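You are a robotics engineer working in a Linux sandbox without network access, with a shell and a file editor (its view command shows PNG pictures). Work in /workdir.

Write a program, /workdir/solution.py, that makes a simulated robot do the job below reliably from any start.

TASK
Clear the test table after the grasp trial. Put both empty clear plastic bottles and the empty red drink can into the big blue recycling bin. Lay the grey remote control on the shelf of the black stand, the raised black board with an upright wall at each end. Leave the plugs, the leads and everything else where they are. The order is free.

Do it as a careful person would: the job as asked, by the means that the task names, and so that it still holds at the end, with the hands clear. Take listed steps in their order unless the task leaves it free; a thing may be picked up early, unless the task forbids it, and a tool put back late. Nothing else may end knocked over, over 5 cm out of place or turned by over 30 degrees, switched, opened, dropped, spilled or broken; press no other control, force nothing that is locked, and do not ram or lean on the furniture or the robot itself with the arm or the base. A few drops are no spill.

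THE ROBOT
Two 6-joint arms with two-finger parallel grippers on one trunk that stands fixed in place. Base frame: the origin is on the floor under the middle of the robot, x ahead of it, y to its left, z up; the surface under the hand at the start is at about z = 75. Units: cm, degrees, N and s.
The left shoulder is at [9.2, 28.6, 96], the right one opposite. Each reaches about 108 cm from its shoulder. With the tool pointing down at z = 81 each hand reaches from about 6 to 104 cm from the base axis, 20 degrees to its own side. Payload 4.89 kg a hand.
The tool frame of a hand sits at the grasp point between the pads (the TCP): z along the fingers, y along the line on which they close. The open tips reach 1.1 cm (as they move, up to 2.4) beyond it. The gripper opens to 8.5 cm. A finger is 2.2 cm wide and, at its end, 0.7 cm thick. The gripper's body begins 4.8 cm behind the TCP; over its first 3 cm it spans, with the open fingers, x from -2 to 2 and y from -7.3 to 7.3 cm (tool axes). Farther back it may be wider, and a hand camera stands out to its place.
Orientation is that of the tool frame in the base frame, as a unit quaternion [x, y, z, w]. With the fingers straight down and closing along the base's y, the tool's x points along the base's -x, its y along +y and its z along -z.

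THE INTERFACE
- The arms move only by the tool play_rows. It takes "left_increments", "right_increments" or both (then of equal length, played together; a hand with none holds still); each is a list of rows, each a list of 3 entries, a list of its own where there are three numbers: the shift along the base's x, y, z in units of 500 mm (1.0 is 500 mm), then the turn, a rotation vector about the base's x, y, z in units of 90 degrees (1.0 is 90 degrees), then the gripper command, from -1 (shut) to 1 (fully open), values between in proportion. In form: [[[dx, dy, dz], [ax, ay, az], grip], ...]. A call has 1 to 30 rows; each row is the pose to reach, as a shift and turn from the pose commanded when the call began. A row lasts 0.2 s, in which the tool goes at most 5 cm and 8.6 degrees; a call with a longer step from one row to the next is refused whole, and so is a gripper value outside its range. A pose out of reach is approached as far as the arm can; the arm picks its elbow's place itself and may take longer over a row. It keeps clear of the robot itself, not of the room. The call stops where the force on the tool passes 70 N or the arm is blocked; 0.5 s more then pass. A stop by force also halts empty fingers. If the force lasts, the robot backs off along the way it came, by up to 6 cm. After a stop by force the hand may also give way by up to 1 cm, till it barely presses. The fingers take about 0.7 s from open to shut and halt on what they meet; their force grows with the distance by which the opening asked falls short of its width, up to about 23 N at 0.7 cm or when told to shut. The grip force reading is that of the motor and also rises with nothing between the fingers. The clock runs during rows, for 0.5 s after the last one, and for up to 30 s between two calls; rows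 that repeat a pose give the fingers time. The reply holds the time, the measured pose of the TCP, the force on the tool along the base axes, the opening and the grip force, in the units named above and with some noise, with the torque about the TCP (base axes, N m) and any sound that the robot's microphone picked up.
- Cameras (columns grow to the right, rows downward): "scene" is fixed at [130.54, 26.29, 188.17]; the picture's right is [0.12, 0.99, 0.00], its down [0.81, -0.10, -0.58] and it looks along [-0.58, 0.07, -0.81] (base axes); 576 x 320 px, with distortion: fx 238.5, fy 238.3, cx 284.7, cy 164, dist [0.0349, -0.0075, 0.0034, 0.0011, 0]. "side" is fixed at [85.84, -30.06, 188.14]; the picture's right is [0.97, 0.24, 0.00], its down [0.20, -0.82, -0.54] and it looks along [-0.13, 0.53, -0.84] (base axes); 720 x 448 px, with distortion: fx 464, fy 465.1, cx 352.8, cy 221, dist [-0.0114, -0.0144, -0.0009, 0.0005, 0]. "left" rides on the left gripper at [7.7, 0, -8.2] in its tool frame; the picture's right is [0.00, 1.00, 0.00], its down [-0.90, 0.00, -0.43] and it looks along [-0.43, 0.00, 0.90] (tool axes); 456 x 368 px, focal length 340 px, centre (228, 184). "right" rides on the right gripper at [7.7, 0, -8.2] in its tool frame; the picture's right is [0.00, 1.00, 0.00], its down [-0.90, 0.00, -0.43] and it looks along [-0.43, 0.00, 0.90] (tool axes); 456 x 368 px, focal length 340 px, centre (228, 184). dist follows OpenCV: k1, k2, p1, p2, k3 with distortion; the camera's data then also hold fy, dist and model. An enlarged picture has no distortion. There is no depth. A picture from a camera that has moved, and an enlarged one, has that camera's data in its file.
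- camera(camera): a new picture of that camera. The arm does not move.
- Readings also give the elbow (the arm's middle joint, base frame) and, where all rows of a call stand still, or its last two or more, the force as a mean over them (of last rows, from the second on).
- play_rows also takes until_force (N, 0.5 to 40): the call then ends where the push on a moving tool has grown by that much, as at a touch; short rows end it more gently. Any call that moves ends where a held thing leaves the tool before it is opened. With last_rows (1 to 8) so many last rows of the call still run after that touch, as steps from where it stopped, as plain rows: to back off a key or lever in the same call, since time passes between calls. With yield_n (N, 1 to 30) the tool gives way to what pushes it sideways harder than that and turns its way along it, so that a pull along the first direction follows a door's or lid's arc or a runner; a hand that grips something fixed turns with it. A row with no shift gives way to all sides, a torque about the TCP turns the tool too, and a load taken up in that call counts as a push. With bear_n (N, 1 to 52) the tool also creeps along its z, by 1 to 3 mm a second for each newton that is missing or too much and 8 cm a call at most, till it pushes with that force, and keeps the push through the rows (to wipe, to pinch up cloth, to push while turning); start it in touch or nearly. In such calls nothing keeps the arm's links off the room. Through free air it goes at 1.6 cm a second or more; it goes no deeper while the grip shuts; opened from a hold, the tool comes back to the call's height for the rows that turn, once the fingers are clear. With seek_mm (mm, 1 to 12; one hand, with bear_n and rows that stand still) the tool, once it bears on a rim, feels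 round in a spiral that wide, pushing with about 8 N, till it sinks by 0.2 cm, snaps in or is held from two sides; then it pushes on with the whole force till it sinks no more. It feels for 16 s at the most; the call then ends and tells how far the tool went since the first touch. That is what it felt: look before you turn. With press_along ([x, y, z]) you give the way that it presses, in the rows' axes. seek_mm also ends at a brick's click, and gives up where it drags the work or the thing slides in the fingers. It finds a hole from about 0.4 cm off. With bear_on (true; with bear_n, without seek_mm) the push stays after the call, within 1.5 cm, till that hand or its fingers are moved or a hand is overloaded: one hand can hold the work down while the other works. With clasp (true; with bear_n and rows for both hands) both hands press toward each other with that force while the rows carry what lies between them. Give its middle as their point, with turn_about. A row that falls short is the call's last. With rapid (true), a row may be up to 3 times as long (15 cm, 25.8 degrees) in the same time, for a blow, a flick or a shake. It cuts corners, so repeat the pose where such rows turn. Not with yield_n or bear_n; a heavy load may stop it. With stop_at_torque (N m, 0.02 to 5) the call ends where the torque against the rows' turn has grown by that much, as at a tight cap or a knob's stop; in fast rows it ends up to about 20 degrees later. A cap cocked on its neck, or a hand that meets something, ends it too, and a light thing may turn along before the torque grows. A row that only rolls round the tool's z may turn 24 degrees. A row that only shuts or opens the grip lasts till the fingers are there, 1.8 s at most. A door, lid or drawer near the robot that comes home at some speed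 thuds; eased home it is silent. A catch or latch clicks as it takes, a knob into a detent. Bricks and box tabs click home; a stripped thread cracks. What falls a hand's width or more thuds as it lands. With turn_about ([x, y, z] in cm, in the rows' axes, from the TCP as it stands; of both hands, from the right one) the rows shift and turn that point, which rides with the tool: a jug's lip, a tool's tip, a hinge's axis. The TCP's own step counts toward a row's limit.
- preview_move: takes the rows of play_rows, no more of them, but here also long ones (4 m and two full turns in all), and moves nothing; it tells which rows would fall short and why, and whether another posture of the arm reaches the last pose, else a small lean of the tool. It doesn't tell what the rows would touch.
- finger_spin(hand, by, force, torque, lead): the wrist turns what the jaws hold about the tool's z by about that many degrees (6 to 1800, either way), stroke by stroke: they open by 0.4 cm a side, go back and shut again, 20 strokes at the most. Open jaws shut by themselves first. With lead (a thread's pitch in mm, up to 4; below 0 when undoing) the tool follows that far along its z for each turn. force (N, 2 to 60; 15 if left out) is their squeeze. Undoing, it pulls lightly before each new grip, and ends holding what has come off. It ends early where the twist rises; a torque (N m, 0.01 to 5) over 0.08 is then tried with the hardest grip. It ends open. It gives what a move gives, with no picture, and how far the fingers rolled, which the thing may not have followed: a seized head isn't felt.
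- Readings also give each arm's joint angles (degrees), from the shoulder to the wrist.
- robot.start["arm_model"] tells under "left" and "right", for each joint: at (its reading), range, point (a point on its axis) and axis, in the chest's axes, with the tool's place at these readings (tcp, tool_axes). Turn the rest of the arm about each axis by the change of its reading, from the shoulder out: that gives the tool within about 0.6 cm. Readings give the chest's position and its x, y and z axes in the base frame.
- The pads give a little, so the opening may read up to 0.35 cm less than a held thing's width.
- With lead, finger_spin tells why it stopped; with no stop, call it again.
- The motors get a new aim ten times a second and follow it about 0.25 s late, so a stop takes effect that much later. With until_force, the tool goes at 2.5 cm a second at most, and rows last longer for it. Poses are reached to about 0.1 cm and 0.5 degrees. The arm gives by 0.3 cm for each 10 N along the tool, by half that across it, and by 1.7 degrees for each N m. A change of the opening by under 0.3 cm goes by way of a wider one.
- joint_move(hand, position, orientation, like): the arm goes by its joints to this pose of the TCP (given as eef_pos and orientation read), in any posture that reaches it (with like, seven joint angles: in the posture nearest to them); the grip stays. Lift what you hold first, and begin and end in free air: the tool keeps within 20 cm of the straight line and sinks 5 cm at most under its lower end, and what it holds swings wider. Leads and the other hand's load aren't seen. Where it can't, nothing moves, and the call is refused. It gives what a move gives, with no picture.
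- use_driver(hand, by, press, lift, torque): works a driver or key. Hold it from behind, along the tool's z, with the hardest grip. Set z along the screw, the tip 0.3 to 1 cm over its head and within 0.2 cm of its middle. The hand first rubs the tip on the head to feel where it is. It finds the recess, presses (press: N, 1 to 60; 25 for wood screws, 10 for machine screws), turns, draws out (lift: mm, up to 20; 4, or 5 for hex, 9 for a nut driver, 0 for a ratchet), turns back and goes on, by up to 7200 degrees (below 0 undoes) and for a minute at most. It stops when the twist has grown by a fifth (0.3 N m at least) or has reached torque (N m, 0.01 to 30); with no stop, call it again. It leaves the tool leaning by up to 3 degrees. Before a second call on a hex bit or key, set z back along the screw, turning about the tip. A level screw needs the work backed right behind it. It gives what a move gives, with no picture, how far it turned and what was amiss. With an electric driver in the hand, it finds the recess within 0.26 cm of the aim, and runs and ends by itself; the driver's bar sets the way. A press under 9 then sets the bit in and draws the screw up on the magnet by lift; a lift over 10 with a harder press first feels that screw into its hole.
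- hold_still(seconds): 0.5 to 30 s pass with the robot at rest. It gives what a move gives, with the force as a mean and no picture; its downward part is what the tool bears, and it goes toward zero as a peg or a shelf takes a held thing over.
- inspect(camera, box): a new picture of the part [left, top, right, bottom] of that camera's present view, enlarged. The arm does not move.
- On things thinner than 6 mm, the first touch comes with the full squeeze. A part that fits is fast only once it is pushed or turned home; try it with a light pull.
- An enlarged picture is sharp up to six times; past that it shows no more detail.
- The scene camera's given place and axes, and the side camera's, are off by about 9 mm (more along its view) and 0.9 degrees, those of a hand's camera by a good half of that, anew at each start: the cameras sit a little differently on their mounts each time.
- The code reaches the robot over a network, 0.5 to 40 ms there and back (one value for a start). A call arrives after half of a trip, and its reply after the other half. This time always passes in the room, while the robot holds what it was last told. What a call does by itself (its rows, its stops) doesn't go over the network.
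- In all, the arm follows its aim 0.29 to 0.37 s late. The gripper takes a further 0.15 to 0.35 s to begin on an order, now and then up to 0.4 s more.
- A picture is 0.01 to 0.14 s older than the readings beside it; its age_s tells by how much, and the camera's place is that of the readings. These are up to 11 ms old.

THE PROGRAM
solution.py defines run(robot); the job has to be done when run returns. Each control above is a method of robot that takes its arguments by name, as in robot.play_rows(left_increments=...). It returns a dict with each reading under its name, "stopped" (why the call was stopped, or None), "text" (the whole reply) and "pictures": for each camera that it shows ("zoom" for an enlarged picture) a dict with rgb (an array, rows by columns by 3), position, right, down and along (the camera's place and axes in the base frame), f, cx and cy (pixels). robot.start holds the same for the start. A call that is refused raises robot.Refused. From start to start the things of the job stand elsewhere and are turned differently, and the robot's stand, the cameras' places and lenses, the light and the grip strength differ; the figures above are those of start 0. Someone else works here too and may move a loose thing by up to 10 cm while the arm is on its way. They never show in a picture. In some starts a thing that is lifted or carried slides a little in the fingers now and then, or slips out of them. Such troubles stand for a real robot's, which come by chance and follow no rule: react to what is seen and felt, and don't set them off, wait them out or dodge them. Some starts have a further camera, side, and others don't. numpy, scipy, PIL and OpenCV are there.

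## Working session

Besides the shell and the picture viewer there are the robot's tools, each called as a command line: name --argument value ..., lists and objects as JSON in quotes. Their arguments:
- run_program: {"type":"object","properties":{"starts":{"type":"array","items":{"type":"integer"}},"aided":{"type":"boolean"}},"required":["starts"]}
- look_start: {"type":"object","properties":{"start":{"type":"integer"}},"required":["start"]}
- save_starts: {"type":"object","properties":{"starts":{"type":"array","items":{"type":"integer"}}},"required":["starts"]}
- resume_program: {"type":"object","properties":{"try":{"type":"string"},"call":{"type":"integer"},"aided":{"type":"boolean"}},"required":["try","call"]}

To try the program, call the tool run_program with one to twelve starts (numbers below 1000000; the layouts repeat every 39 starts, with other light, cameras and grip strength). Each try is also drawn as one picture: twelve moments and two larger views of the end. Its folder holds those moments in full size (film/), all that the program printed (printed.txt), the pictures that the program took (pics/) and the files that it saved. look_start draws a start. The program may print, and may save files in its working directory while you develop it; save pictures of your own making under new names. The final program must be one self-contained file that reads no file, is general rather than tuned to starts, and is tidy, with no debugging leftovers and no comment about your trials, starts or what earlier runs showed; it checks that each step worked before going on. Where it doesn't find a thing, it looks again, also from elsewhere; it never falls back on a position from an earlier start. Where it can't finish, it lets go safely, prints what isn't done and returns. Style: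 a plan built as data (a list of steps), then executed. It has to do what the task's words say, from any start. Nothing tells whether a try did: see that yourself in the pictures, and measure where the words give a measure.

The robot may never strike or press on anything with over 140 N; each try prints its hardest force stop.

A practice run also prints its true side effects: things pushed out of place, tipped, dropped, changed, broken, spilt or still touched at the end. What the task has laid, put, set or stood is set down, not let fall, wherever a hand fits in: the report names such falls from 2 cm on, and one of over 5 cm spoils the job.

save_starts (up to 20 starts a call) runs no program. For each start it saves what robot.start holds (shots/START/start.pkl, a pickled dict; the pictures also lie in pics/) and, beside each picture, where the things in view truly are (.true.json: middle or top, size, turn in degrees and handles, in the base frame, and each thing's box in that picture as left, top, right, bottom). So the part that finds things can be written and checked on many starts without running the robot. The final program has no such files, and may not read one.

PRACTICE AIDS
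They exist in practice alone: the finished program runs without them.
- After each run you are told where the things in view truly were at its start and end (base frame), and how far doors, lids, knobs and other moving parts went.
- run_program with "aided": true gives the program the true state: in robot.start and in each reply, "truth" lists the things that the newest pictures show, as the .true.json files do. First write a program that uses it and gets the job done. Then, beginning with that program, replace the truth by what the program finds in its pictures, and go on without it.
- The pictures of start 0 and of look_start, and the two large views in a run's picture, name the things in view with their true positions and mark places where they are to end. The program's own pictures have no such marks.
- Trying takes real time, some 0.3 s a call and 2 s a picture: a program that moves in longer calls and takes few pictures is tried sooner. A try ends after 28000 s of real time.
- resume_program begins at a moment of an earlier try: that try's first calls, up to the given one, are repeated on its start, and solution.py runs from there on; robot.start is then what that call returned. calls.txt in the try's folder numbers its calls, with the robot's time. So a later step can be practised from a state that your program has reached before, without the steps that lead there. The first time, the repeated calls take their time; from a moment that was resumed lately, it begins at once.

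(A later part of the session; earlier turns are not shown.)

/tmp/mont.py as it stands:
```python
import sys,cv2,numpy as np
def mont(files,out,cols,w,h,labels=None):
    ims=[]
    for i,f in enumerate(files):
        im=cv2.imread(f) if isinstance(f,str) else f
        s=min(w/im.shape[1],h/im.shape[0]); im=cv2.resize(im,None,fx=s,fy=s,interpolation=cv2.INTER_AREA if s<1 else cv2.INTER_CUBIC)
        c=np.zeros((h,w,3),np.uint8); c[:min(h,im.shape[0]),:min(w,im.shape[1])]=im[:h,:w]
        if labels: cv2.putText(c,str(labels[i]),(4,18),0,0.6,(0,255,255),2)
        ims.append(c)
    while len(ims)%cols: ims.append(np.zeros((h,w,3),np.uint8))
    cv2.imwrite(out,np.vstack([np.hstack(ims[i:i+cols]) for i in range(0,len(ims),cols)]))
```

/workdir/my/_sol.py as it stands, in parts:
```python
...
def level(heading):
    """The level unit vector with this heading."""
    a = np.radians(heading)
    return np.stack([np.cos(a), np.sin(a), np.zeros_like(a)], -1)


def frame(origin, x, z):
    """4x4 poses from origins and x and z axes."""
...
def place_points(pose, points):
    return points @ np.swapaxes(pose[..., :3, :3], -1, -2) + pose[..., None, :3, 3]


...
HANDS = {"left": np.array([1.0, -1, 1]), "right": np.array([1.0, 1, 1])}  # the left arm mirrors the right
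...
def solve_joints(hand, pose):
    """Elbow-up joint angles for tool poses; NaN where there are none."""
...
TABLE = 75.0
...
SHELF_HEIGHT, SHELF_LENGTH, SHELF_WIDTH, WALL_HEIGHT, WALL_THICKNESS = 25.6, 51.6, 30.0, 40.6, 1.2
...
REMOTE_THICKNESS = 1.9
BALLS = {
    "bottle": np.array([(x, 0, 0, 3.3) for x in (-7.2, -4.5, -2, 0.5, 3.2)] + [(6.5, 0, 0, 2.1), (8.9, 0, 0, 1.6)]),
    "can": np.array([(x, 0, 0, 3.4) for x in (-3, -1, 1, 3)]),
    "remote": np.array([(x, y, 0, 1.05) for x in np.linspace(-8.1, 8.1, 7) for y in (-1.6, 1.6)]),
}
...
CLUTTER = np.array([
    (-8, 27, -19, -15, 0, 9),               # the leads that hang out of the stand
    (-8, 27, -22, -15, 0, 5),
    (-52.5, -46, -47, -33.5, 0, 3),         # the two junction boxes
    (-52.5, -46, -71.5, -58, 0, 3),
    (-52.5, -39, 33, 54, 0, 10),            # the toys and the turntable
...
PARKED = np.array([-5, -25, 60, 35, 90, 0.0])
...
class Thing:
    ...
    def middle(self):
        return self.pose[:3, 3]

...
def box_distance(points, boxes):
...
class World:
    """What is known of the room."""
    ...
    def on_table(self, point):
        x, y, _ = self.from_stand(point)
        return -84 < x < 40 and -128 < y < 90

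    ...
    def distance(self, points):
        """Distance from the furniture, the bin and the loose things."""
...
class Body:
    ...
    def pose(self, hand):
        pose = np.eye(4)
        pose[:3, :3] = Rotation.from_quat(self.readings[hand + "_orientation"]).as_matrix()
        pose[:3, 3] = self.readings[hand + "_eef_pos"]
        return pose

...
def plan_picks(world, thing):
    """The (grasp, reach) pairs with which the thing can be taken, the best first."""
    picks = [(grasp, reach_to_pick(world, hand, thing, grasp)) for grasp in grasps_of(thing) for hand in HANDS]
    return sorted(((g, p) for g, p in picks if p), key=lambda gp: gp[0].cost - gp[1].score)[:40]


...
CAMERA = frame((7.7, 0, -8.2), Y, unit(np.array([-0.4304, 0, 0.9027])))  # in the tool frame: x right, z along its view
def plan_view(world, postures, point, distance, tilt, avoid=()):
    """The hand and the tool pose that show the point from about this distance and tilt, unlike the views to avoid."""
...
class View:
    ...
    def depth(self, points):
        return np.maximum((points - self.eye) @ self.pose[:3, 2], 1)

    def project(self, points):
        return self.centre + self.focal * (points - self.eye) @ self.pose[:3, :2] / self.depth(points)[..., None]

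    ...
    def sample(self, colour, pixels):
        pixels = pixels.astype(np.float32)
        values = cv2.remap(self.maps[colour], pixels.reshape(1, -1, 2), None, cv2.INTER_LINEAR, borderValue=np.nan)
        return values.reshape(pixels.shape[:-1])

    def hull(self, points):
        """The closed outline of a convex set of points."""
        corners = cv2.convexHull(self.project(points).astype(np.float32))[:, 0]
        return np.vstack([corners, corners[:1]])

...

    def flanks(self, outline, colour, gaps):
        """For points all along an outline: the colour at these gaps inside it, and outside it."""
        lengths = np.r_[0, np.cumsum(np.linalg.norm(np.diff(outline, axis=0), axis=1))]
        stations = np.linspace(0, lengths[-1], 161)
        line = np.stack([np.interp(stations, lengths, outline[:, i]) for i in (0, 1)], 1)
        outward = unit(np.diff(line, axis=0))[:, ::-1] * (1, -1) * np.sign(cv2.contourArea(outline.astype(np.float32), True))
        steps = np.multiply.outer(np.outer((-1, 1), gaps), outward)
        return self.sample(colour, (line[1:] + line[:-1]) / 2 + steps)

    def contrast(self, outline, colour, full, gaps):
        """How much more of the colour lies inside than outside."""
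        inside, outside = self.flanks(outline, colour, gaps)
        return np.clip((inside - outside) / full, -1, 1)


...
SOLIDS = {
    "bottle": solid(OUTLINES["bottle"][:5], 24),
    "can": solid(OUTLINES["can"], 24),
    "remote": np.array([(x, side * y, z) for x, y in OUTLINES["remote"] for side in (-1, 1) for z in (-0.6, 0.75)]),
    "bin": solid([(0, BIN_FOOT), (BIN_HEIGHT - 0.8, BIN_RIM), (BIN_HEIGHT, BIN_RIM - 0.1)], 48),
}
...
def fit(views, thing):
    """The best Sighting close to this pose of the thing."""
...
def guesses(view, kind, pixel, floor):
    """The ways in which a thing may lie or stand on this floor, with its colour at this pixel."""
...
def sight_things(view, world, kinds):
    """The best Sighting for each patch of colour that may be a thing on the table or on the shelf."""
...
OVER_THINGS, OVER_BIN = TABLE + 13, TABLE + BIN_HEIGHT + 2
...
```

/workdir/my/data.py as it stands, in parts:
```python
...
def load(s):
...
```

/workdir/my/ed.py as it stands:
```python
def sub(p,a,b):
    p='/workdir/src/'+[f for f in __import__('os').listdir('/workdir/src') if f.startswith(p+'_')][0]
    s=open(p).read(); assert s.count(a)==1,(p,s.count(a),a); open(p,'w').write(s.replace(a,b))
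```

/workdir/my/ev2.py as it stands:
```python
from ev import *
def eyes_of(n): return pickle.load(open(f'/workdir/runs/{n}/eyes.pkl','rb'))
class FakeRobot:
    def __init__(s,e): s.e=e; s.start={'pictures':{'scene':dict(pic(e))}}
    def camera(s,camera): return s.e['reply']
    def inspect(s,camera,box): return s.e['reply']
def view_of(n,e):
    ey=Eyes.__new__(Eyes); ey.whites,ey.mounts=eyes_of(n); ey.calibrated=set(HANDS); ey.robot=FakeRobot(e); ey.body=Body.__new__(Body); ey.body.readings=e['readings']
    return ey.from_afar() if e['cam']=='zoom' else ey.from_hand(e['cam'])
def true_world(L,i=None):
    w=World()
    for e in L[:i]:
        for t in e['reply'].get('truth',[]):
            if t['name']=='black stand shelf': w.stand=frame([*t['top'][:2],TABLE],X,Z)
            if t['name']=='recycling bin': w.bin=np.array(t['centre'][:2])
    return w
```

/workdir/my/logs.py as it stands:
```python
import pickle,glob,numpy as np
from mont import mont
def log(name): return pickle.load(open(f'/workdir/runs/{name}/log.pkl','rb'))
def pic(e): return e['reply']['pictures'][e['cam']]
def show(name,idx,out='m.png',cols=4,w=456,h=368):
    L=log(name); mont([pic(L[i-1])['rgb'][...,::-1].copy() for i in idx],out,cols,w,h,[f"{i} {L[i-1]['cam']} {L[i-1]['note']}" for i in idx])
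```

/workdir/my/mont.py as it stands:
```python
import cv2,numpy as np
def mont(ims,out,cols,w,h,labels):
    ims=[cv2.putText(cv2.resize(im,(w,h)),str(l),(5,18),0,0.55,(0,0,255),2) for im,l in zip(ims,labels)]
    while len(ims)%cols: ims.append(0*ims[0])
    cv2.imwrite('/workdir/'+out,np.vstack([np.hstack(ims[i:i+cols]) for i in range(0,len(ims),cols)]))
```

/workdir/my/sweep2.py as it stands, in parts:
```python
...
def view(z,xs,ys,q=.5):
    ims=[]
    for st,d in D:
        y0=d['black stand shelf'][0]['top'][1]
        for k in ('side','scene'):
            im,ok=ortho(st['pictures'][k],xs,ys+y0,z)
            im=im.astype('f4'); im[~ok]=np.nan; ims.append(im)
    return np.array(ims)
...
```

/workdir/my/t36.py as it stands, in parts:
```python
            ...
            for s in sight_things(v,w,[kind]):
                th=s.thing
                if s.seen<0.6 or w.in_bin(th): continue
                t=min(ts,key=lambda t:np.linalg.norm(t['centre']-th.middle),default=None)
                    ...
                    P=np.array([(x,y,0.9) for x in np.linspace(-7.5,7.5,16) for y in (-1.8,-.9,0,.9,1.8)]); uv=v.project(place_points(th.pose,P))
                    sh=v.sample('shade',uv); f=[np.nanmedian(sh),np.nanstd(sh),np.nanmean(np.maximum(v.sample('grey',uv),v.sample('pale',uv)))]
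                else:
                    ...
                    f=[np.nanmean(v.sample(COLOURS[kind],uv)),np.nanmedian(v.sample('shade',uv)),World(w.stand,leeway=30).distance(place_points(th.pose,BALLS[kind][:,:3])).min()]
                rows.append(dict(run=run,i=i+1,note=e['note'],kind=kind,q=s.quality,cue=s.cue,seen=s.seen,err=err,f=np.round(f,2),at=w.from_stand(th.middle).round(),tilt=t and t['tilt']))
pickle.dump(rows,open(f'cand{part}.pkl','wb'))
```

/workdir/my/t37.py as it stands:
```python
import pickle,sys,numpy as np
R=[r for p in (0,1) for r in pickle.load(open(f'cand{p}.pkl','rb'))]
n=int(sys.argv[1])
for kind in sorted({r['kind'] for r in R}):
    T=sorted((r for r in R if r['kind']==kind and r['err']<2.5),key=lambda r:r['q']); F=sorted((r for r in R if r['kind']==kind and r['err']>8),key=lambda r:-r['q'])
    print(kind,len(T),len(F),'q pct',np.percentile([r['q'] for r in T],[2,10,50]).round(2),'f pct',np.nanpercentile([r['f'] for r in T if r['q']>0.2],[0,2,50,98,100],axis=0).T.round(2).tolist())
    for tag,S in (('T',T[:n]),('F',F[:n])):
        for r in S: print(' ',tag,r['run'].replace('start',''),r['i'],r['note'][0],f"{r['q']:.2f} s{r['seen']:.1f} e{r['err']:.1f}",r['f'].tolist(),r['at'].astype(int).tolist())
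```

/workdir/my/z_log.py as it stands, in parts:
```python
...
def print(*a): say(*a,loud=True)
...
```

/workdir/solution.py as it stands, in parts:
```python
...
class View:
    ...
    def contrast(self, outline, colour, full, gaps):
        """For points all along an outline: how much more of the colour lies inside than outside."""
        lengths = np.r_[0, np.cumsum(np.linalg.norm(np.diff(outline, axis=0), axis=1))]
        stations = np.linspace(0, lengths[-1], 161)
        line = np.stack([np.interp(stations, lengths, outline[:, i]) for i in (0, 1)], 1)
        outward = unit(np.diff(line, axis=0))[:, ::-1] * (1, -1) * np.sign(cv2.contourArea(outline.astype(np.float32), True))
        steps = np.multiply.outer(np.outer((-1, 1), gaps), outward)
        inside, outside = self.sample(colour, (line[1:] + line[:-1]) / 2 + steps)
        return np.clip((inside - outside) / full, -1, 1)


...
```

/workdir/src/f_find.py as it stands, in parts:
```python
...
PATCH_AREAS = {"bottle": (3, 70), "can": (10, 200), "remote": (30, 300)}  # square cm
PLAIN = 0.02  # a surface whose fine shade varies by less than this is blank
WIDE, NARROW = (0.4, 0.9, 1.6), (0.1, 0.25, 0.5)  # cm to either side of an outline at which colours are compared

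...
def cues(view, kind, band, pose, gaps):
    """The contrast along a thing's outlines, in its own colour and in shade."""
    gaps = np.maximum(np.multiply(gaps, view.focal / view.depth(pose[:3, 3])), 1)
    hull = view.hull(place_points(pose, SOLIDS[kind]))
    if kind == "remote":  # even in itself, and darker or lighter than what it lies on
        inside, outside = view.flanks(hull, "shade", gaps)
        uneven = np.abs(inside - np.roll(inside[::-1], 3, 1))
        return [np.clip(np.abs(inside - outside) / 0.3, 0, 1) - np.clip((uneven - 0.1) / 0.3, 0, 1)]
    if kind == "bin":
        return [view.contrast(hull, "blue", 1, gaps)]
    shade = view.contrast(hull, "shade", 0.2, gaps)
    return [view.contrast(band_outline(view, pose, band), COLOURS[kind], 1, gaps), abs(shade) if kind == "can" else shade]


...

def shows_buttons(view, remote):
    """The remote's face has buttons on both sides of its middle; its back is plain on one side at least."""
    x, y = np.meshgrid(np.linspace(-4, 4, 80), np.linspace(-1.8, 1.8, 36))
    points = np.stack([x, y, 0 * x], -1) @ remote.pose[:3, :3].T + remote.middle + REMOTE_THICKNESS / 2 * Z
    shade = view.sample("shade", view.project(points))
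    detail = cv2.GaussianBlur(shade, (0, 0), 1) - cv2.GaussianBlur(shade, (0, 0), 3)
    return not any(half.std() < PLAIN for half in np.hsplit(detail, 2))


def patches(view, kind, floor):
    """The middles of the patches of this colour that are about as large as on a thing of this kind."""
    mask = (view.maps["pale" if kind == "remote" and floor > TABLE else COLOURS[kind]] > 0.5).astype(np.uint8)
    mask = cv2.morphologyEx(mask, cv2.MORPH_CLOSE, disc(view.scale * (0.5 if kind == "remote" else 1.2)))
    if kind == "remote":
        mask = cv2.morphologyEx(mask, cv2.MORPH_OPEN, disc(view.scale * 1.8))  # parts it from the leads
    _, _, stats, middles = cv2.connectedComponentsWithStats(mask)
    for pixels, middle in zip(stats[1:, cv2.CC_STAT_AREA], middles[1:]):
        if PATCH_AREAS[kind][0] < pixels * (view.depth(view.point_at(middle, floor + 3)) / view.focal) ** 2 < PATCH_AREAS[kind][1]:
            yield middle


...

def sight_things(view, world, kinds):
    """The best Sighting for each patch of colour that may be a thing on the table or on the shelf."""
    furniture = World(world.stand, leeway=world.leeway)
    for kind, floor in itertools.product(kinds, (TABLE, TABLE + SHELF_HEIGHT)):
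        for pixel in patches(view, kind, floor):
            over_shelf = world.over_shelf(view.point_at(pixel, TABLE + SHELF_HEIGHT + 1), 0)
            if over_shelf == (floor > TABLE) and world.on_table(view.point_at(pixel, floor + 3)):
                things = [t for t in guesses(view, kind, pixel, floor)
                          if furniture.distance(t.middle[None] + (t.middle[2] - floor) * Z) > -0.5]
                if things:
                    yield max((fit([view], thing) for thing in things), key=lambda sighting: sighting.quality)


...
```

```bash
cd /workdir; cat > /tmp/e.py <<'EOF'
import sys; sys.path.insert(0,'/workdir/my')
from ed import sub
sub('f','''        inside, outside = view.flanks(hull, "shade", gaps)
        uneven = np.abs(inside - np.roll(inside[::-1], 3, 1))
        return [np.clip(np.abs(inside - outside) / 0.3, 0, 1) - np.clip((uneven - 0.1) / 0.3, 0, 1)]
''','''        return [abs(view.contrast(hull, "shade", 0.35, gaps))]
''')
sub('b','''    (-8, 27, -19, -15, 0, 9),               # the leads that hang out of the stand
    (-8, 27, -22, -15, 0, 5),
''','')
sub('b','''    (-21, 100, -126''','''    (-8, 27, -19, -15, 0, 9),               # the leads that hang out of it
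    (-8, 27, -22, -15, 0, 5),
    (-21, 100, -126''')
sub('f','''                things = [t for t in guesses(view, kind, pixel, floor)
                          if furniture.distance(t.middle[None] + (t.middle[2] - floor) * Z) > -0.5]
                if things:
                    yield max((fit([view], thing) for thing in things), key=lambda sighting: sighting.quality)
''','''                sightings = [fit([view], thing) for thing in guesses(view, kind, pixel, floor)]
                sightings = [s for s in sightings if furniture.distance(s.thing.middle[None]) > BALLS[kind][0, 3] - 1.2]
                if sightings:
                    yield max(sightings, key=lambda sighting: sighting.quality)
''')
EOF
python /tmp/e.py; cd my; python - <<'EOF'
s=open('t36.py').read()
s=s.replace("np.maximum(v.sample('grey',uv),v.sample('pale',uv)))]","np.maximum(v.sample('grey',uv),v.sample('pale',uv)))]; gaps=np.maximum(np.array([.25,.6,1.0])*v.focal/v.depth(th.middle),1); extra=(sh,v.flanks(v.hull(place_points(th.pose,SOLIDS[kind])),'shade',gaps))")
s=s.replace("f=np.round(f,2),","f=np.round(np.array(f,float),2),extra=extra,").replace("th=s.thing\n","th=s.thing; extra=None\n")
open('t36.py','w').write(s)
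EOF
export OMP_NUM_THREADS=1; (timeout 560 python t36.py 0 remote,can 2>/dev/null & timeout 560 python t36.py 1 remote,can 2>/dev/null; wait); python t37.py 7
```

```text
can 123 98 q pct [0.34 0.46 0.65] f pct [[0.44, 0.51, 0.88, 1.0, 1.0], [0.69, 0.81, 1.12, 1.6, 1.78], [-0.39, 3.75, 23.1, 39.97, 43.51]]
  T 022_23 29 e 0.23 s1.0 e2.4 [0.57, 1.78, -0.39] [-21, 18, 3]
  T 022_23 108 e 0.28 s1.0 e2.4 [0.57, 1.64, -0.21] [-21, 18, 3]
  T 022_3 113 s 0.34 s0.8 e0.2 [0.75, 0.83, 4.5] [-32, 9, 6]
  T 022_24 23 s 0.35 s1.0 e0.1 [0.8, 0.8, 13.28] [-40, 18, 6]
  T 017_21 18 s 0.38 s1.0 e0.1 [0.76, 1.0, 22.72] [-49, 21, 6]
  T 018_49 18 s 0.38 s0.8 e0.1 [0.69, 1.03, 10.97] [-35, 22, 6]
  T 018_42 34 s 0.38 s1.0 e0.4 [0.68, 0.69, 4.34] [-31, 9, 6]
  F 022_1 78 s 0.30 s0.7 e65.9 [0.41, 0.81, 23.3] [-47, 45, 3]
  F 022_24 68 s 0.27 s0.7 e63.9 [0.46, 0.76, 23.3] [-47, 45, 3]
  F 022_24 110 s 0.18 s0.9 e64.4 [0.39, 0.48, 23.3] [-47, 46, 3]
  F 022_24 25 e 0.16 s0.6 e32.5 [0.2, -0.23, 23.1] [-46, 51, 6]
  F 022_24 90 s 0.16 s0.8 e64.5 [0.39, 0.6, 23.3] [-47, 46, 3]
  F 018_42 33 s 0.16 s0.8 e39.4 [0.43, 0.76, 23.3] [-47, 46, 3]
  F 018_54 45 e 0.15 s0.7 e85.3 [0.29, 0.58, 19.0] [-29, 37, 3]
remote 226 512 q pct [0.39 0.47 0.79] f pct [[0.22, 0.28, 0.55, 0.8, 0.87], [0.03, 0.04, 0.11, 0.18, 0.24], [0.8, 0.94, 0.99, 1.0, 1.0]]
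  T 022_1 102 s 0.27 s1.0 e1.9 [0.38, 0.24, 0.97] [-2, -25, 1]
  T 022_3 72 s 0.30 s1.0 e2.1 [0.52, 0.12, 0.94] [-7, -29, 1]
  T 022_3 114 s 0.35 s1.0 e0.8 [0.44, 0.13, 0.93] [-8, -31, 1]
  T 022_23 69 s 0.38 s1.0 e0.8 [0.55, 0.08, 0.97] [-2, -27, 1]
  T 022_1 122 s 0.38 s1.0 e1.6 [0.42, 0.1, 0.96] [-3, -24, 1]
  T 022_3 125 s 0.40 s1.0 e0.4 [0.47, 0.12, 0.95] [-8, -30, 1]
  T 022_3 82 e 0.40 s1.0 e0.3 [0.46, 0.13, 0.98] [-8, -30, 1]
  F 017_21 36 e 0.80 s0.6 e104.1 [0.53, 0.28, 0.88] [-35, 52, 1]
  F 022_3 59 e 0.80 s0.6 e102.7 [0.4, 0.27, 0.89] [-35, 52, 1]
  F 016_1 61 e 0.79 s0.8 e64.8 [0.45, 0.32, 0.86] [-35, 54, 1]
  F 022_23 51 s 0.74 s1.0 e54.4 [0.91, 0.3, 0.84] [-43, -67, 1]
  F 018_54 45 e 0.72 s0.6 e107.9 [0.47, 0.26, 0.9] [-35, 53, 1]
  F 017_30 36 e 0.70 s0.6 e111.5 [0.36, 0.26, 0.9] [-35, 53, 1]
  F 016_9 44 e 0.68 s1.0 e42.2 [0.49, 0.34, 0.93] [-42, -63, 1]
```

```bash
cd /workdir/my; cat > t38.py <<'EOF'
import pickle,numpy as np,warnings; warnings.simplefilter('ignore')
R=[r for p in (0,1) for r in pickle.load(open(f'cand{p}.pkl','rb')) if r['kind']=='remote']
T=[r for r in R if r['err']<2.5]; F=[r for r in R if r['err']>8]
ramp=lambda v,a,b:np.clip((v-a)/(b-a),0,1)
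def ev(name,f,show=0):
    t=np.array([f(*r['extra']) for r in T]); g=np.array([f(*r['extra']) for r in F])
    print(name,'T',np.sort(t)[[0,2,4,8,16,100]].round(2),'F',np.sort(g)[::-1][[0,2,4,8,16,32]].round(2))
    for i in np.argsort(-g)[:show]: print('   ',F[i]['run'],F[i]['i'],F[i]['note'],g[i].round(2),F[i]['at'],F[i]['f'],round(F[i]['seen'],1))
    for i in np.argsort(t)[:show]: print('  T',T[i]['run'],T[i]['i'],T[i]['note'],t[i].round(2),T[i]['at'],T[i]['f'])
def edge(fl,full=0.35,k=2): return np.nanmean(ramp(abs(fl[0]-fl[1])[:k],0,full))
ev('signed',lambda sh,fl:max(abs(np.nanmean(np.clip((fl[0]-fl[1])[:2]/0.35,-1,1))),0)**2)
for lo,hi in ((0.1,0.25),(0.15,0.3),(0.2,0.35)):
  for k in (2,3):
    ev(f'even{lo,hi,k}',lambda sh,fl:edge(fl,k=k)*np.nanmean(ramp(abs(fl[0][:k]-np.nanmedian(fl[0][:k])),hi,lo)))
ev('own',lambda sh,fl:np.nanmean(ramp(abs(fl[1][:2]-np.nanmedian(fl[0][:2])),0,0.35))*np.nanmean(ramp(abs(fl[0][:2]-np.nanmedian(fl[0][:2])),0.3,0.15)))
for lo,hi in ((0.15,0.3),(0.2,0.4)):
    ev(f'inner{lo,hi}',lambda sh,fl:edge(fl)*np.nanmean(ramp(abs(sh-np.nanmedian(sh)),hi,lo)))
ev('std',lambda sh,fl:edge(fl)*ramp(np.nanstd(sh),0.3,0.15),6)
EOF
python t38.py
```

```text
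signed T [0.   0.   0.01 0.02 0.07 0.73] F [0.59 0.49 0.47 0.42 0.35 0.28]
even(0.1, 0.25, 2) T [0.22 0.3  0.33 0.37 0.43 0.61] F [0.62 0.61 0.56 0.51 0.46 0.41]
even(0.1, 0.25, 3) T [0.38 0.38 0.39 0.47 0.51 0.66] F [0.63 0.6  0.58 0.54 0.49 0.44]
even(0.15, 0.3, 2) T [0.28 0.37 0.38 0.44 0.48 0.68] F [0.65 0.63 0.62 0.55 0.5  0.46]
even(0.15, 0.3, 3) T [0.41 0.44 0.47 0.51 0.55 0.72] F [0.65 0.64 0.63 0.58 0.54 0.5 ]
even(0.2, 0.35, 2) T [0.35 0.42 0.44 0.5  0.51 0.72] F [0.7  0.64 0.64 0.59 0.55 0.5 ]
even(0.2, 0.35, 3) T [0.46 0.47 0.51 0.54 0.59 0.75] F [0.68 0.65 0.65 0.61 0.6  0.55]
own T [0.25 0.33 0.38 0.41 0.45 0.63] F [0.7  0.67 0.65 0.61 0.57 0.5 ]
inner(0.15, 0.3) T [0.43 0.53 0.54 0.57 0.6  0.76] F [0.77 0.76 0.74 0.72 0.62 0.52]
inner(0.2, 0.4) T [0.47 0.56 0.6  0.62 0.63 0.82] F [0.78 0.76 0.75 0.74 0.64 0.57]
std T [0.21 0.55 0.6  0.63 0.66 0.85] F [0.76 0.74 0.71 0.65 0.61 0.51]
    017_start17 28 examine 0.76 [-30.  53.   1.] [0.44 0.03 1.  ] 1.0
    022_start24 25 examine 0.75 [-21.  52.   1.] [0.17 0.09 1.  ] 0.9
    016_start1 24 examine 0.74 [-28.  53.   1.] [0.46 0.05 1.  ] 0.8
    022_start27 20 examine 0.73 [-32.  51.   1.] [0.39 0.14 0.95] 1.0
    022_start23 87 search 0.71 [-22.  61.   1.] [0.9  0.13 0.97] 0.7
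    022_start1 19 examine 0.71 [-29.  53.   1.] [0.39 0.05 1.  ] 0.9
  T 022_start1 102 search 0.21 [ -2. -25.   1.] [0.38 0.24 0.97]
  T 018_start45 61 examine 0.53 [  4. -43.   1.] [0.66 0.19 0.97]
  T 022_start3 72 search 0.55 [ -7. -29.   1.] [0.52 0.12 0.94]
  T 022_start3 114 search 0.59 [ -8. -31.   1.] [0.44 0.13 0.93]
  T 016_start1 49 examine 0.6 [  7. -43.   1.] [0.7  0.18 0.98]
  T 022_start23 69 search 0.62 [ -2. -27.   1.] [0.55 0.08 0.97]
```

```bash
cd /workdir/my; python - <<'EOF'
s=open('t38.py').read()
s=s[:s.index("ev('signed'")].replace("F=[r for r in R if r['err']>8]","from lib import box_distance,CLUTTER\nF=[r for r in R if r['err']>8 and box_distance(r['at'][None],CLUTTER)[0]>-0.15]")
s+='''
ev('inner',lambda sh,fl:edge(fl)*np.nanmean(ramp(abs(sh-np.nanmedian(sh)),0.3,0.15)))
ev('std',lambda sh,fl:edge(fl)*ramp(np.nanstd(sh),0.3,0.15))
ev('point',lambda sh,fl:np.nanmean(ramp(abs(fl[0]-fl[1])[:2],0,0.35)*ramp(abs(fl[0][2]-np.nanmedian(fl[0][2])),0.3,0.15)))
ev('point2',lambda sh,fl:np.nanmean(ramp(abs(fl[0][2]-fl[1])[:2],0,0.35)*ramp(abs(fl[0][2]-np.nanmedian(fl[0][2])),0.3,0.15)),0)
ev('stdin',lambda sh,fl:edge(fl)*ramp(np.nanstd(fl[0][2]),0.3,0.15),0)
ev('std2',lambda sh,fl:edge(fl)*ramp(np.nanstd(sh),0.26,0.16),6)
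'''
open('t38.py','w').write(s)
EOF
python t38.py
```

```text
inner T [0.43 0.53 0.54 0.57 0.6  0.76] F [0.63 0.63 0.62 0.54 0.46 0.43]
std T [0.21 0.55 0.6  0.63 0.66 0.85] F [0.64 0.63 0.62 0.54 0.48 0.43]
point T [0.4  0.48 0.52 0.54 0.57 0.76] F [0.64 0.63 0.6  0.55 0.48 0.43]
point2 T [0.35 0.42 0.46 0.47 0.5  0.66] F [0.71 0.7  0.65 0.57 0.53 0.47]
stdin T [0.06 0.41 0.43 0.55 0.62 0.85] F [0.64 0.63 0.56 0.52 0.47 0.43]
std2 T [0.11 0.55 0.61 0.63 0.66 0.86] F [0.64 0.63 0.62 0.54 0.5  0.43]
    022_start27 20 examine 0.64 [-49.  83.   1.] [0.46 0.1  0.89] 0.6
    022_start24 111 search 0.64 [-79. -79.   1.] [0.96 0.06 0.71] 0.7
    022_start24 91 search 0.63 [-79. -79.   1.] [0.81 0.06 0.81] 0.7
    022_start1 65 search 0.63 [20. 89.  1.] [1.28 0.07 0.59] 1.0
    022_start3 128 search 0.62 [25. 89.  1.] [1.13 0.1  0.89] 1.0
    022_start3 109 search 0.61 [19. 91.  1.] [1.17 0.09 0.73] 1.0
  T 022_start1 102 search 0.11 [ -2. -25.   1.] [0.38 0.24 0.97]
  T 018_start45 61 examine 0.51 [  4. -43.   1.] [0.66 0.19 0.97]
  T 022_start3 72 search 0.55 [ -7. -29.   1.] [0.52 0.12 0.94]
  T 022_start3 114 search 0.59 [ -8. -31.   1.] [0.44 0.13 0.93]
  T 016_start1 49 examine 0.61 [  7. -43.   1.] [0.7  0.18 0.98]
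  T 022_start23 69 search 0.62 [ -2. -27.   1.] [0.55 0.08 0.97]
```

```bash
cd /workdir; cat > /tmp/e.py <<'EOF'
import sys; sys.path.insert(0,'/workdir/my')
from ed import sub
sub('f','''        return [abs(view.contrast(hull, "shade", 0.35, gaps))]
''','''        inner = view.flanks(hull, "shade", [scale])[0]
        own = np.median(inner[np.isfinite(inner)]) if np.isfinite(inner).any() else 0
        return [abs(view.contrast(hull, "shade", 0.35, gaps)) * ramp(abs(inner - own), 0.3, 0.15)]
''')
sub('f','''    gaps = np.maximum(np.multiply(gaps, view.focal / view.depth(pose[:3, 3])), 1)
    hull = view.hull(place_points(pose, SOLIDS[kind]))
''','''    scale = view.focal / view.depth(pose[:3, 3])
    gaps, hull = np.maximum(np.multiply(gaps, scale), 1), view.hull(place_points(pose, SOLIDS[kind]))
''')
sub('f','''    furniture = World(world.stand, leeway=world.leeway)
    for kind, floor in itertools.product(kinds, (TABLE, TABLE + SHELF_HEIGHT)):
''','''    for kind, floor in itertools.product(kinds, (TABLE, TABLE + SHELF_HEIGHT)):
        furniture = World(world.stand, leeway=0 if kind == "remote" else world.leeway)  # the remote does not roll
''')
sub('f','BALLS[kind][0, 3] - 1.2]','BALLS[kind][0, 3] - 1.1]')
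sub('b','return -84 < x < 40 and -128 < y < 90','return -77 < x < 30 and -128 < y < 80')
sub('h','"can": 0.22, "remote": 0.45','"can": 0.3, "remote": 0.28')
EOF
python /tmp/e.py; cd my; export OMP_NUM_THREADS=1; (timeout 560 python t36.py 0 remote 2>/dev/null & timeout 560 python t36.py 1 remote 2>/dev/null; wait); python t37.py 9; python - <<'EOF'
import pickle,numpy as np
R=[r for p in (0,1) for r in pickle.load(open(f'cand{p}.pkl','rb'))]
e=[r['err'] for r in R if r['note']=='examine' and r['err']<5]; print(np.percentile(e,[50,90,98,100]).round(2))
EOF
```

```text
remote 229 204 q pct [0.24 0.36 0.62] f pct [[0.22, 0.28, 0.55, 0.8, 0.87], [0.02, 0.05, 0.12, 0.18, 0.2], [0.81, 0.94, 0.99, 1.0, 1.0]]
  T 016_1 20 s 0.19 s0.7 e1.7 [0.56, 0.22, 1.0] [8, -45, 1]
  T 022_1 15 s 0.20 s0.7 e1.8 [0.67, 0.21, 0.99] [9, -45, 1]
  T 022_1 81 s 0.22 s0.8 e2.2 [0.62, 0.17, 0.97] [-3, -26, 1]
  T 022_3 80 s 0.23 s1.0 e0.6 [0.46, 0.2, 0.99] [-8, -30, 1]
  T 022_1 71 s 0.24 s1.0 e2.0 [0.53, 0.11, 0.98] [-3, -25, 1]
  T 022_1 112 s 0.24 s1.0 e2.1 [0.45, 0.12, 1.0] [-3, -25, 1]
  T 022_1 90 s 0.24 s1.0 e2.1 [0.42, 0.12, 0.99] [-2, -26, 1]
  T 022_1 101 s 0.25 s1.0 e1.8 [0.5, 0.12, 1.0] [-3, -25, 1]
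  T 022_1 104 s 0.26 s0.9 e1.6 [0.5, 0.18, 0.97] [-2, -24, 1]
  F 018_54 26 s 0.37 s1.0 e52.8 [0.44, 0.44, 0.87] [-42, -66, 1]
  F 022_1 108 s 0.36 s1.0 e58.1 [0.51, 0.26, 0.98] [-43, -65, 1]
  F 022_17 92 s 0.36 s1.0 e79.3 [0.52, 0.4, 0.91] [-42, -66, 1]
  F 022_27 29 e 0.35 s0.6 e41.6 [0.74, 0.4, 0.96] [-36, -64, 1]
  F 022_23 129 s 0.34 s1.0 e56.3 [0.46, 0.44, 0.88] [-43, -65, 1]
  F 022_23 92 s 0.30 s0.7 e124.5 [0.72, 0.02, 0.54] [-79, -124, 1]
  F 022_3 75 s 0.30 s1.0 e55.6 [1.12, 0.06, 0.82] [-14, 25, 1]
  F 022_23 76 s 0.30 s0.7 e124.3 [0.81, 0.02, 0.54] [-79, -124, 1]
  F 022_1 126 s 0.30 s1.0 e51.3 [1.11, 0.08, 0.64] [-14, 26, 1]
[0.2  0.56 1.21 4.74]
```

```bash
cd /workdir/my; cat > t39.py <<'EOF'
from ev2 import *
from logs import log,pic
import _sol,warnings; warnings.simplefilter('ignore')
def mk(mode):
    def cues(view,kind,band,pose,gaps):
        scale=view.focal/view.depth(pose[:3,3]); gaps=np.maximum(np.multiply(gaps,scale),1); hull=view.hull(place_points(pose,SOLIDS[kind]))
        c=view.contrast(hull,'shade',0.35 if pose[2,3]<100 else -0.35,gaps)
        if mode=='signed': return [c]
        if mode=='abs': return [abs(c)]
        if mode=='half': return [np.maximum(c,-0.7*c)]
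        if mode=='black':
            i,o=view.flanks(hull,'shade',gaps); return [np.where((o>1.0)&(i<0.95),abs(c),c)]
        if mode=='black2':
            i,o=view.flanks(hull,'shade',gaps); return [np.where((o>0.9)&(i<0.9),1,c)+0*c]
    return cues
E={m:[] for m in ('signed','abs','half','black','black2')}
for run in sorted(r for r in os.listdir('/workdir/runs') if r[:3] in ('016','017','018','021','022') and os.path.exists(f'/workdir/runs/{r}/log.pkl')):
    L=log(run); w=true_world(L)
    for i,e in enumerate(L[:130]):
        t=[t for t in e['reply'].get('truth',[]) if t['name']=='remote control']
        if e['cam']=='zoom' or e['note'] not in('examine','search') or not t: continue
        t=t[0]; c=np.array(t['centre']); odd=0<t['tilt']<170
        if e['note']=='search' and not odd: continue
        v=view_of(run,e)
        if np.linalg.norm(v.project(c)-v.centre)>(130 if odd else 70): continue
        for m in E:
            _sol.cues=mk(m); s=min(sight_things(v,w,['remote']),key=lambda s:np.linalg.norm(s.thing.middle-c),default=None)
            if s and np.linalg.norm(s.thing.middle-c)<9:
                d=(s.thing.middle-c); a=level(t['yaw']*1.)
                E[m].append((odd,abs(d@a),abs(np.cross(a,d)[2]),np.degrees(np.arcsin(abs(np.cross(a,s.thing.axis)[2]))),s.quality))
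for m,r in E.items():
    r=np.array(r)
    for odd in (0,1):
        x=r[r[:,0]==odd]; print(m,odd,len(x),np.percentile(x[:,1:4],[50,90,100],axis=0).T.round(2).tolist(),np.percentile(x[:,4],[0,10,50]).round(2))
EOF
OMP_NUM_THREADS=1 timeout 560 python -u t39.py
```

```text
signed 0 99 [[0.1, 0.24, 4.51], [0.08, 0.22, 0.35], [0.24, 0.71, 3.09]] [0.24 0.58 0.77]
signed 1 39 [[0.23, 0.49, 1.57], [0.21, 0.71, 1.56], [0.28, 6.75, 10.77]] [0.15 0.21 0.32]
abs 0 99 [[0.09, 0.24, 2.76], [0.07, 0.22, 0.36], [0.25, 0.66, 1.8]] [0.47 0.61 0.77]
abs 1 39 [[0.26, 0.58, 2.1], [0.19, 0.82, 3.43], [0.38, 3.66, 33.14]] [0.34 0.4  0.53]
half 0 99 [[0.08, 0.24, 0.46], [0.08, 0.21, 0.35], [0.25, 0.64, 1.84]] [0.42 0.61 0.77]
half 1 39 [[0.23, 0.56, 2.09], [0.16, 1.16, 2.88], [0.38, 9.17, 32.01]] [0.25 0.34 0.43]
black 0 99 [[0.09, 0.26, 4.87], [0.08, 0.22, 0.35], [0.25, 0.65, 1.66]] [0.33 0.61 0.77]
black 1 39 [[0.25, 0.56, 1.47], [0.18, 0.63, 1.41], [0.33, 7.15, 9.49]] [0.24 0.28 0.37]
black2 0 99 [[0.09, 0.24, 4.67], [0.08, 0.21, 0.4], [0.27, 0.77, 3.03]] [0.36 0.61 0.77]
black2 1 39 [[0.27, 0.67, 5.33], [0.17, 0.88, 1.31], [0.36, 6.45, 11.98]] [0.12 0.29 0.38]
```

```bash
cd /workdir; cat > /tmp/e.py <<'EOF'
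import sys; sys.path.insert(0,'/workdir/my')
from ed import sub
sub('f','''    if kind == "remote":  # even in itself, and darker or lighter than what it lies on
        inner = view.flanks(hull, "shade", [scale])[0]
        own = np.median(inner[np.isfinite(inner)]) if np.isfinite(inner).any() else 0
        return [abs(view.contrast(hull, "shade", 0.35, gaps)) * ramp(abs(inner - own), 0.3, 0.15)]
''','''    if kind == "remote":  # darker than the table, lighter than the shelf and the leads
        shade = view.contrast(hull, "shade", 0.35 if pose[2, 3] < TABLE + SHELF_HEIGHT else -0.35, gaps)
        return [np.maximum(shade, -0.85 * shade)]
''')
sub('f','''    scale = view.focal / view.depth(pose[:3, 3])
    gaps, hull = np.maximum(np.multiply(gaps, scale), 1), view.hull(place_points(pose, SOLIDS[kind]))
''','''    gaps = np.maximum(np.multiply(gaps, view.focal / view.depth(pose[:3, 3])), 1)
    hull = view.hull(place_points(pose, SOLIDS[kind]))
''')
sub('e','''    def flanks(self, outline, colour, gaps):
        """For points all along an outline: the colour at these gaps inside it, and outside it."""
''','''    def contrast(self, outline, colour, full, gaps):
        """For points all along an outline: how much more of the colour lies inside than outside."""
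''')
sub('e','''        return self.sample(colour, (line[1:] + line[:-1]) / 2 + steps)

    def contrast(self, outline, colour, full, gaps):
        """How much more of the colour lies inside than outside."""
        inside, outside = self.flanks(outline, colour, gaps)
''','''        inside, outside = self.sample(colour, (line[1:] + line[:-1]) / 2 + steps)
''')
s=open('/workdir/src/f_find.py').read()
a=s.index('def shows_buttons'); b=s.index('def patches')
s=s[:a]+'''def top_shade(view, remote, reach):
    """The shade of the remote's upper side, so far from its middle toward each end, with a pixel for each mm."""
    x, y = np.meshgrid(np.arange(0.05 - reach, reach, 0.1), np.arange(-1.75, 1.8, 0.1))
    points = np.stack([x, y], -1) @ remote.pose[:3, :2].T + remote.middle + REMOTE_THICKNESS / 2 * Z
    return view.sample("shade", view.project(points))


def mottled(view, sighting):
    """Whether what seems to be the remote is too uneven in shade for that."""
    return sighting.thing.kind == "remote" and sighting.seen > 0.5 and np.nanstd(top_shade(view, sighting.thing, 7.5)) > 0.25


def shows_buttons(view, remote):
    """The remote's face has buttons on both sides of its middle; its back is blank on one side at least."""
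    shade = top_shade(view, remote, 4)
    detail = cv2.GaussianBlur(shade, (0, 0), 1) - cv2.GaussianBlur(shade, (0, 0), 3)
    return not any(half.std() < 0.02 for half in np.hsplit(detail, 2))


'''+s[b:]
s=s.replace('PLAIN = 0.02  # a surface whose fine shade varies by less than this is blank\n','')
open('/workdir/src/f_find.py','w').write(s)
sub('f','''                sightings = [s for s in sightings if furniture.distance(s.thing.middle[None]) > BALLS[kind][0, 3] - 1.1]
''','''                sightings = [s for s in sightings if has_room(furniture, s.thing) and not mottled(view, s)]
''')
sub('f','''def sight_things(view, world, kinds):
''','''def has_room(world, thing):
    """Whether the thing can be at this place: over the table and not within the furniture."""
    furniture = World(world.stand, leeway=0 if thing.kind == "remote" else world.leeway)  # only the others roll into clutter
    return world.on_table(thing.middle) and furniture.distance(thing.middle[None]) > BALLS[thing.kind][0, 3] - 1.1


def sight_things(view, world, kinds):
''')
sub('f','''        furniture = World(world.stand, leeway=0 if kind == "remote" else world.leeway)  # the remote does not roll
''','')
sub('f','has_room(furniture, s.thing)','has_room(world, s.thing)')
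sub('h','"remote": 0.28','"remote": 0.32')
EOF
python /tmp/e.py; cd my; export OMP_NUM_THREADS=1; sed -i "s/; gaps=np.maximum(np.array(\[.25,.6,1.0\]).*$//" t36.py; (timeout 560 python t36.py 0 remote 2>/dev/null & timeout 560 python t36.py 1 remote 2>/dev/null; wait); python t37.py 7; python - <<'EOF'
import pickle,numpy as np
R=[r for p in (0,1) for r in pickle.load(open(f'cand{p}.pkl','rb'))]
e=[r['err'] for r in R if r['note']=='examine' and r['err']<5]; print(np.percentile(e,[50,90,98,100]).round(2))
EOF
```

```text
remote 226 60 q pct [0.33 0.43 0.79] f pct [[0.22, 0.28, 0.56, 0.8, 0.87], [0.02, 0.04, 0.12, 0.18, 0.25], [0.74, 0.94, 0.99, 1.0, 1.0]]
  T 022_1 101 s 0.25 s1.0 e2.1 [0.5, 0.18, 0.99] [-2, -26, 1]
  T 022_1 122 s 0.26 s1.0 e1.7 [0.42, 0.18, 0.96] [-2, -25, 1]
  T 022_1 102 s 0.27 s1.0 e1.7 [0.38, 0.18, 0.99] [-2, -25, 1]
  T 022_3 72 s 0.29 s1.0 e1.4 [0.53, 0.12, 0.95] [-7, -29, 1]
  T 022_1 60 s 0.33 s1.0 e2.5 [0.5, 0.25, 0.97] [-1, -26, 1]
  T 022_3 114 s 0.34 s1.0 e0.7 [0.44, 0.1, 0.94] [-8, -31, 1]
  T 022_23 69 s 0.36 s1.0 e0.8 [0.56, 0.09, 0.97] [-2, -27, 1]
  F 018_45 42 s 0.57 s1.0 e50.2 [0.62, 0.24, 0.94] [-42, -63, 1]
  F 022_1 93 s 0.55 s0.8 e55.1 [0.88, 0.28, 0.89] [-42, -62, 1]
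  F 022_3 128 s 0.43 s1.0 e19.3 [0.33, 0.26, 0.98] [9, -22, 1]
  F 022_3 103 s 0.32 s1.0 e12.2 [0.33, 0.22, 0.97] [1, -22, 1]
  F 022_23 97 s 0.31 s0.8 e50.0 [0.42, 0.2, 0.92] [-27, 17, 1]
  F 022_23 87 s 0.30 s1.0 e97.9 [0.16, 0.17, 1.0] [16, 70, 1]
  F 022_3 75 s 0.29 s1.0 e55.5 [1.12, 0.06, 0.82] [-14, 25, 1]
[0.18 0.43 0.88 2.56]
```

```bash
cd /workdir; cat > /tmp/e.py <<'EOF'
import sys; sys.path.insert(0,'/workdir/my')
from ed import sub
sub('h','''VANTAGE_POINTS = np.array([(-14, -44, 0), (-52, -44, 0), (-56, -4, 0), (-56, 28, 0), (8, -44, 0), (-58, -84, 0), (0, 0, 25),
                           (-60, 64, 0), (-4, 34, 0)], float)  # from the foot of the stand's middle
''','''# The points to look at, measured from the foot of the stand's middle.
VANTAGE_POINTS = np.array([(-14, -44, 0), (-40, 10, 0), (-64, 22, 0), (-62, -12, 0), (8, -40, 0), (-38, -22, 0), (-56, -50, 0),
                           (-62, -88, 0), (0, 0, 25), (-60, 56, 0), (-22, 28, 0), (10, 28, 0)], float)
''')
EOF
python /tmp/e.py; cd my; cat > t40.py <<'EOF'
from lib import *
from mont import mont
ims=[]
for sy,by in ((14.8,-2),(54.8,59),(-25.2,-57)):
    w=World(stand=frame([96.8,sy,TABLE],X,Z),bin=np.array([33.,by]),floor=OVER_THINGS)
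    G=np.stack(np.meshgrid(np.arange(-78,30,2.),np.arange(-128,80,2.),[3.],indexing='ij'),-1).reshape(-1,3); P=place_points(w.stand,G)
    free=replace(w,leeway=20).distance(P)>2; free&=np.linalg.norm(P[:,:2]-w.bin,axis=1)>13
    post=dict.fromkeys(HANDS,PARKED); st=[(p,[]) for p in place_points(w.stand,VANTAGE_POINTS)]; cnt=np.zeros((2,len(P)))
    for r,tilt in enumerate((24,36)):
        for p,avoid in st:
            f=plan_view(w,post,p,52,tilt,avoid)
            if not f: continue
            h,tool=f; c=tool@CAMERA; avoid.append(c); post=dict.fromkeys(HANDS,PARKED); post[h]=solve_joints(h,tool)
            d=(P-c[:3,3])@c[:3,:3]; uv=340*d[:,:2]/d[:,2:]+(228,184); m=5*340/d[:,2]
            ok=(d[:,2]>0)&(d[:,2]<85)&(uv[:,0]>m)&(uv[:,0]<456-m)&(uv[:,1]>m)&(uv[:,1]<368-m)&((uv[:,1]<255-m)|(abs(uv[:,0]-228)<115-m))
            ok&=(replace(w,leeway=20).distance(c[:3,3]+np.linspace(0.1,0.97,40)[:,None,None]*(P-c[:3,3])).min(0)>0.4)
            cnt[r]+=ok
    col=np.where(cnt[0,:,None]>1,(0,200,0),np.where(cnt[0,:,None]>0,(0,120,0),np.where(cnt[1,:,None]>0,(0,200,200),(0,0,255))))*free[:,None]
    ims.append(cv2.resize(col.reshape(54,104,3).astype('u1'),None,fx=4,fy=4,interpolation=0))
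mont(ims,'m.png',3,416,216,['','',''])
EOF
OMP_NUM_THREADS=1 timeout 500 python t40.py
```

```text
(no output)
```

View /workdir/m.png

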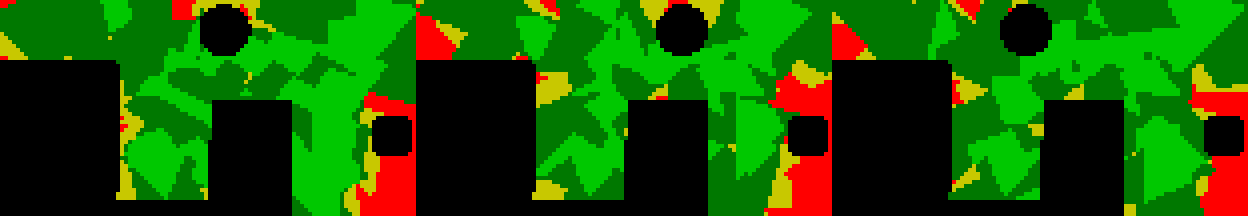

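```bash
cd /workdir/my; cat > t41.py <<'EOF'
from lib import *
import sys
for sy,by in ((14.8,-2),(54.8,59)):
  w=World(stand=frame([96.8,sy,TABLE],X,Z),bin=np.array([33.,by]))
  for kind in ('can','bottle'):
    r=3.3; out=[]
    cases={'plate-':lambda g:((17.5+r+g,-25),90),'plate+':lambda g:((17.5+r+g,25),90),'plateS':lambda g:((17.5+r+g,-42),90),'near':lambda g:((96.8-27-r-g,sy),90),'left':lambda g:((96.8-15,sy+15+r+g),0),
           'bin':lambda g:((33+10+r+g,by),90),'binS':lambda g:((33,by-10-r-g),0),'rails':lambda g:((96.8-35,sy-71+r+g),0)}
    for name,f in cases.items():
        s=''
        for g in (0,1,2,3,5):
            (x,y),yaw=f(g); ok=0
            for a in (yaw,yaw+180):
                t=Thing(kind,frame((x,y,TABLE+r),level(float(a)),Z)); ok+=bool(plan_picks(replace(w,things=[t]),t))
            s+=str(ok)
        out.append(f'{name} {s}')
    print(sy,kind,' | '.join(out),flush=True)
EOF
OMP_NUM_THREADS=1 timeout 500 python t41.py
```

```text
14.8 can plate- 00000 | plate+ 00000 | plateS 00002 | near 00002 | left 00002 | bin 00002 | binS 00002 | rails 00002
14.8 bottle plate- 00000 | plate+ 00001 | plateS 11002 | near 00002 | left 00002 | bin 22222 | binS 22222 | rails 00002
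54.8 can plate- 00000 | plate+ 00000 | plateS 00222 | near 00002 | left 00002 | bin 00002 | binS 00000 | rails 00002
54.8 bottle plate- 00001 | plate+ 00001 | plateS 11112 | near 00002 | left 00001 | bin 22222 | binS 00001 | rails 00012
```

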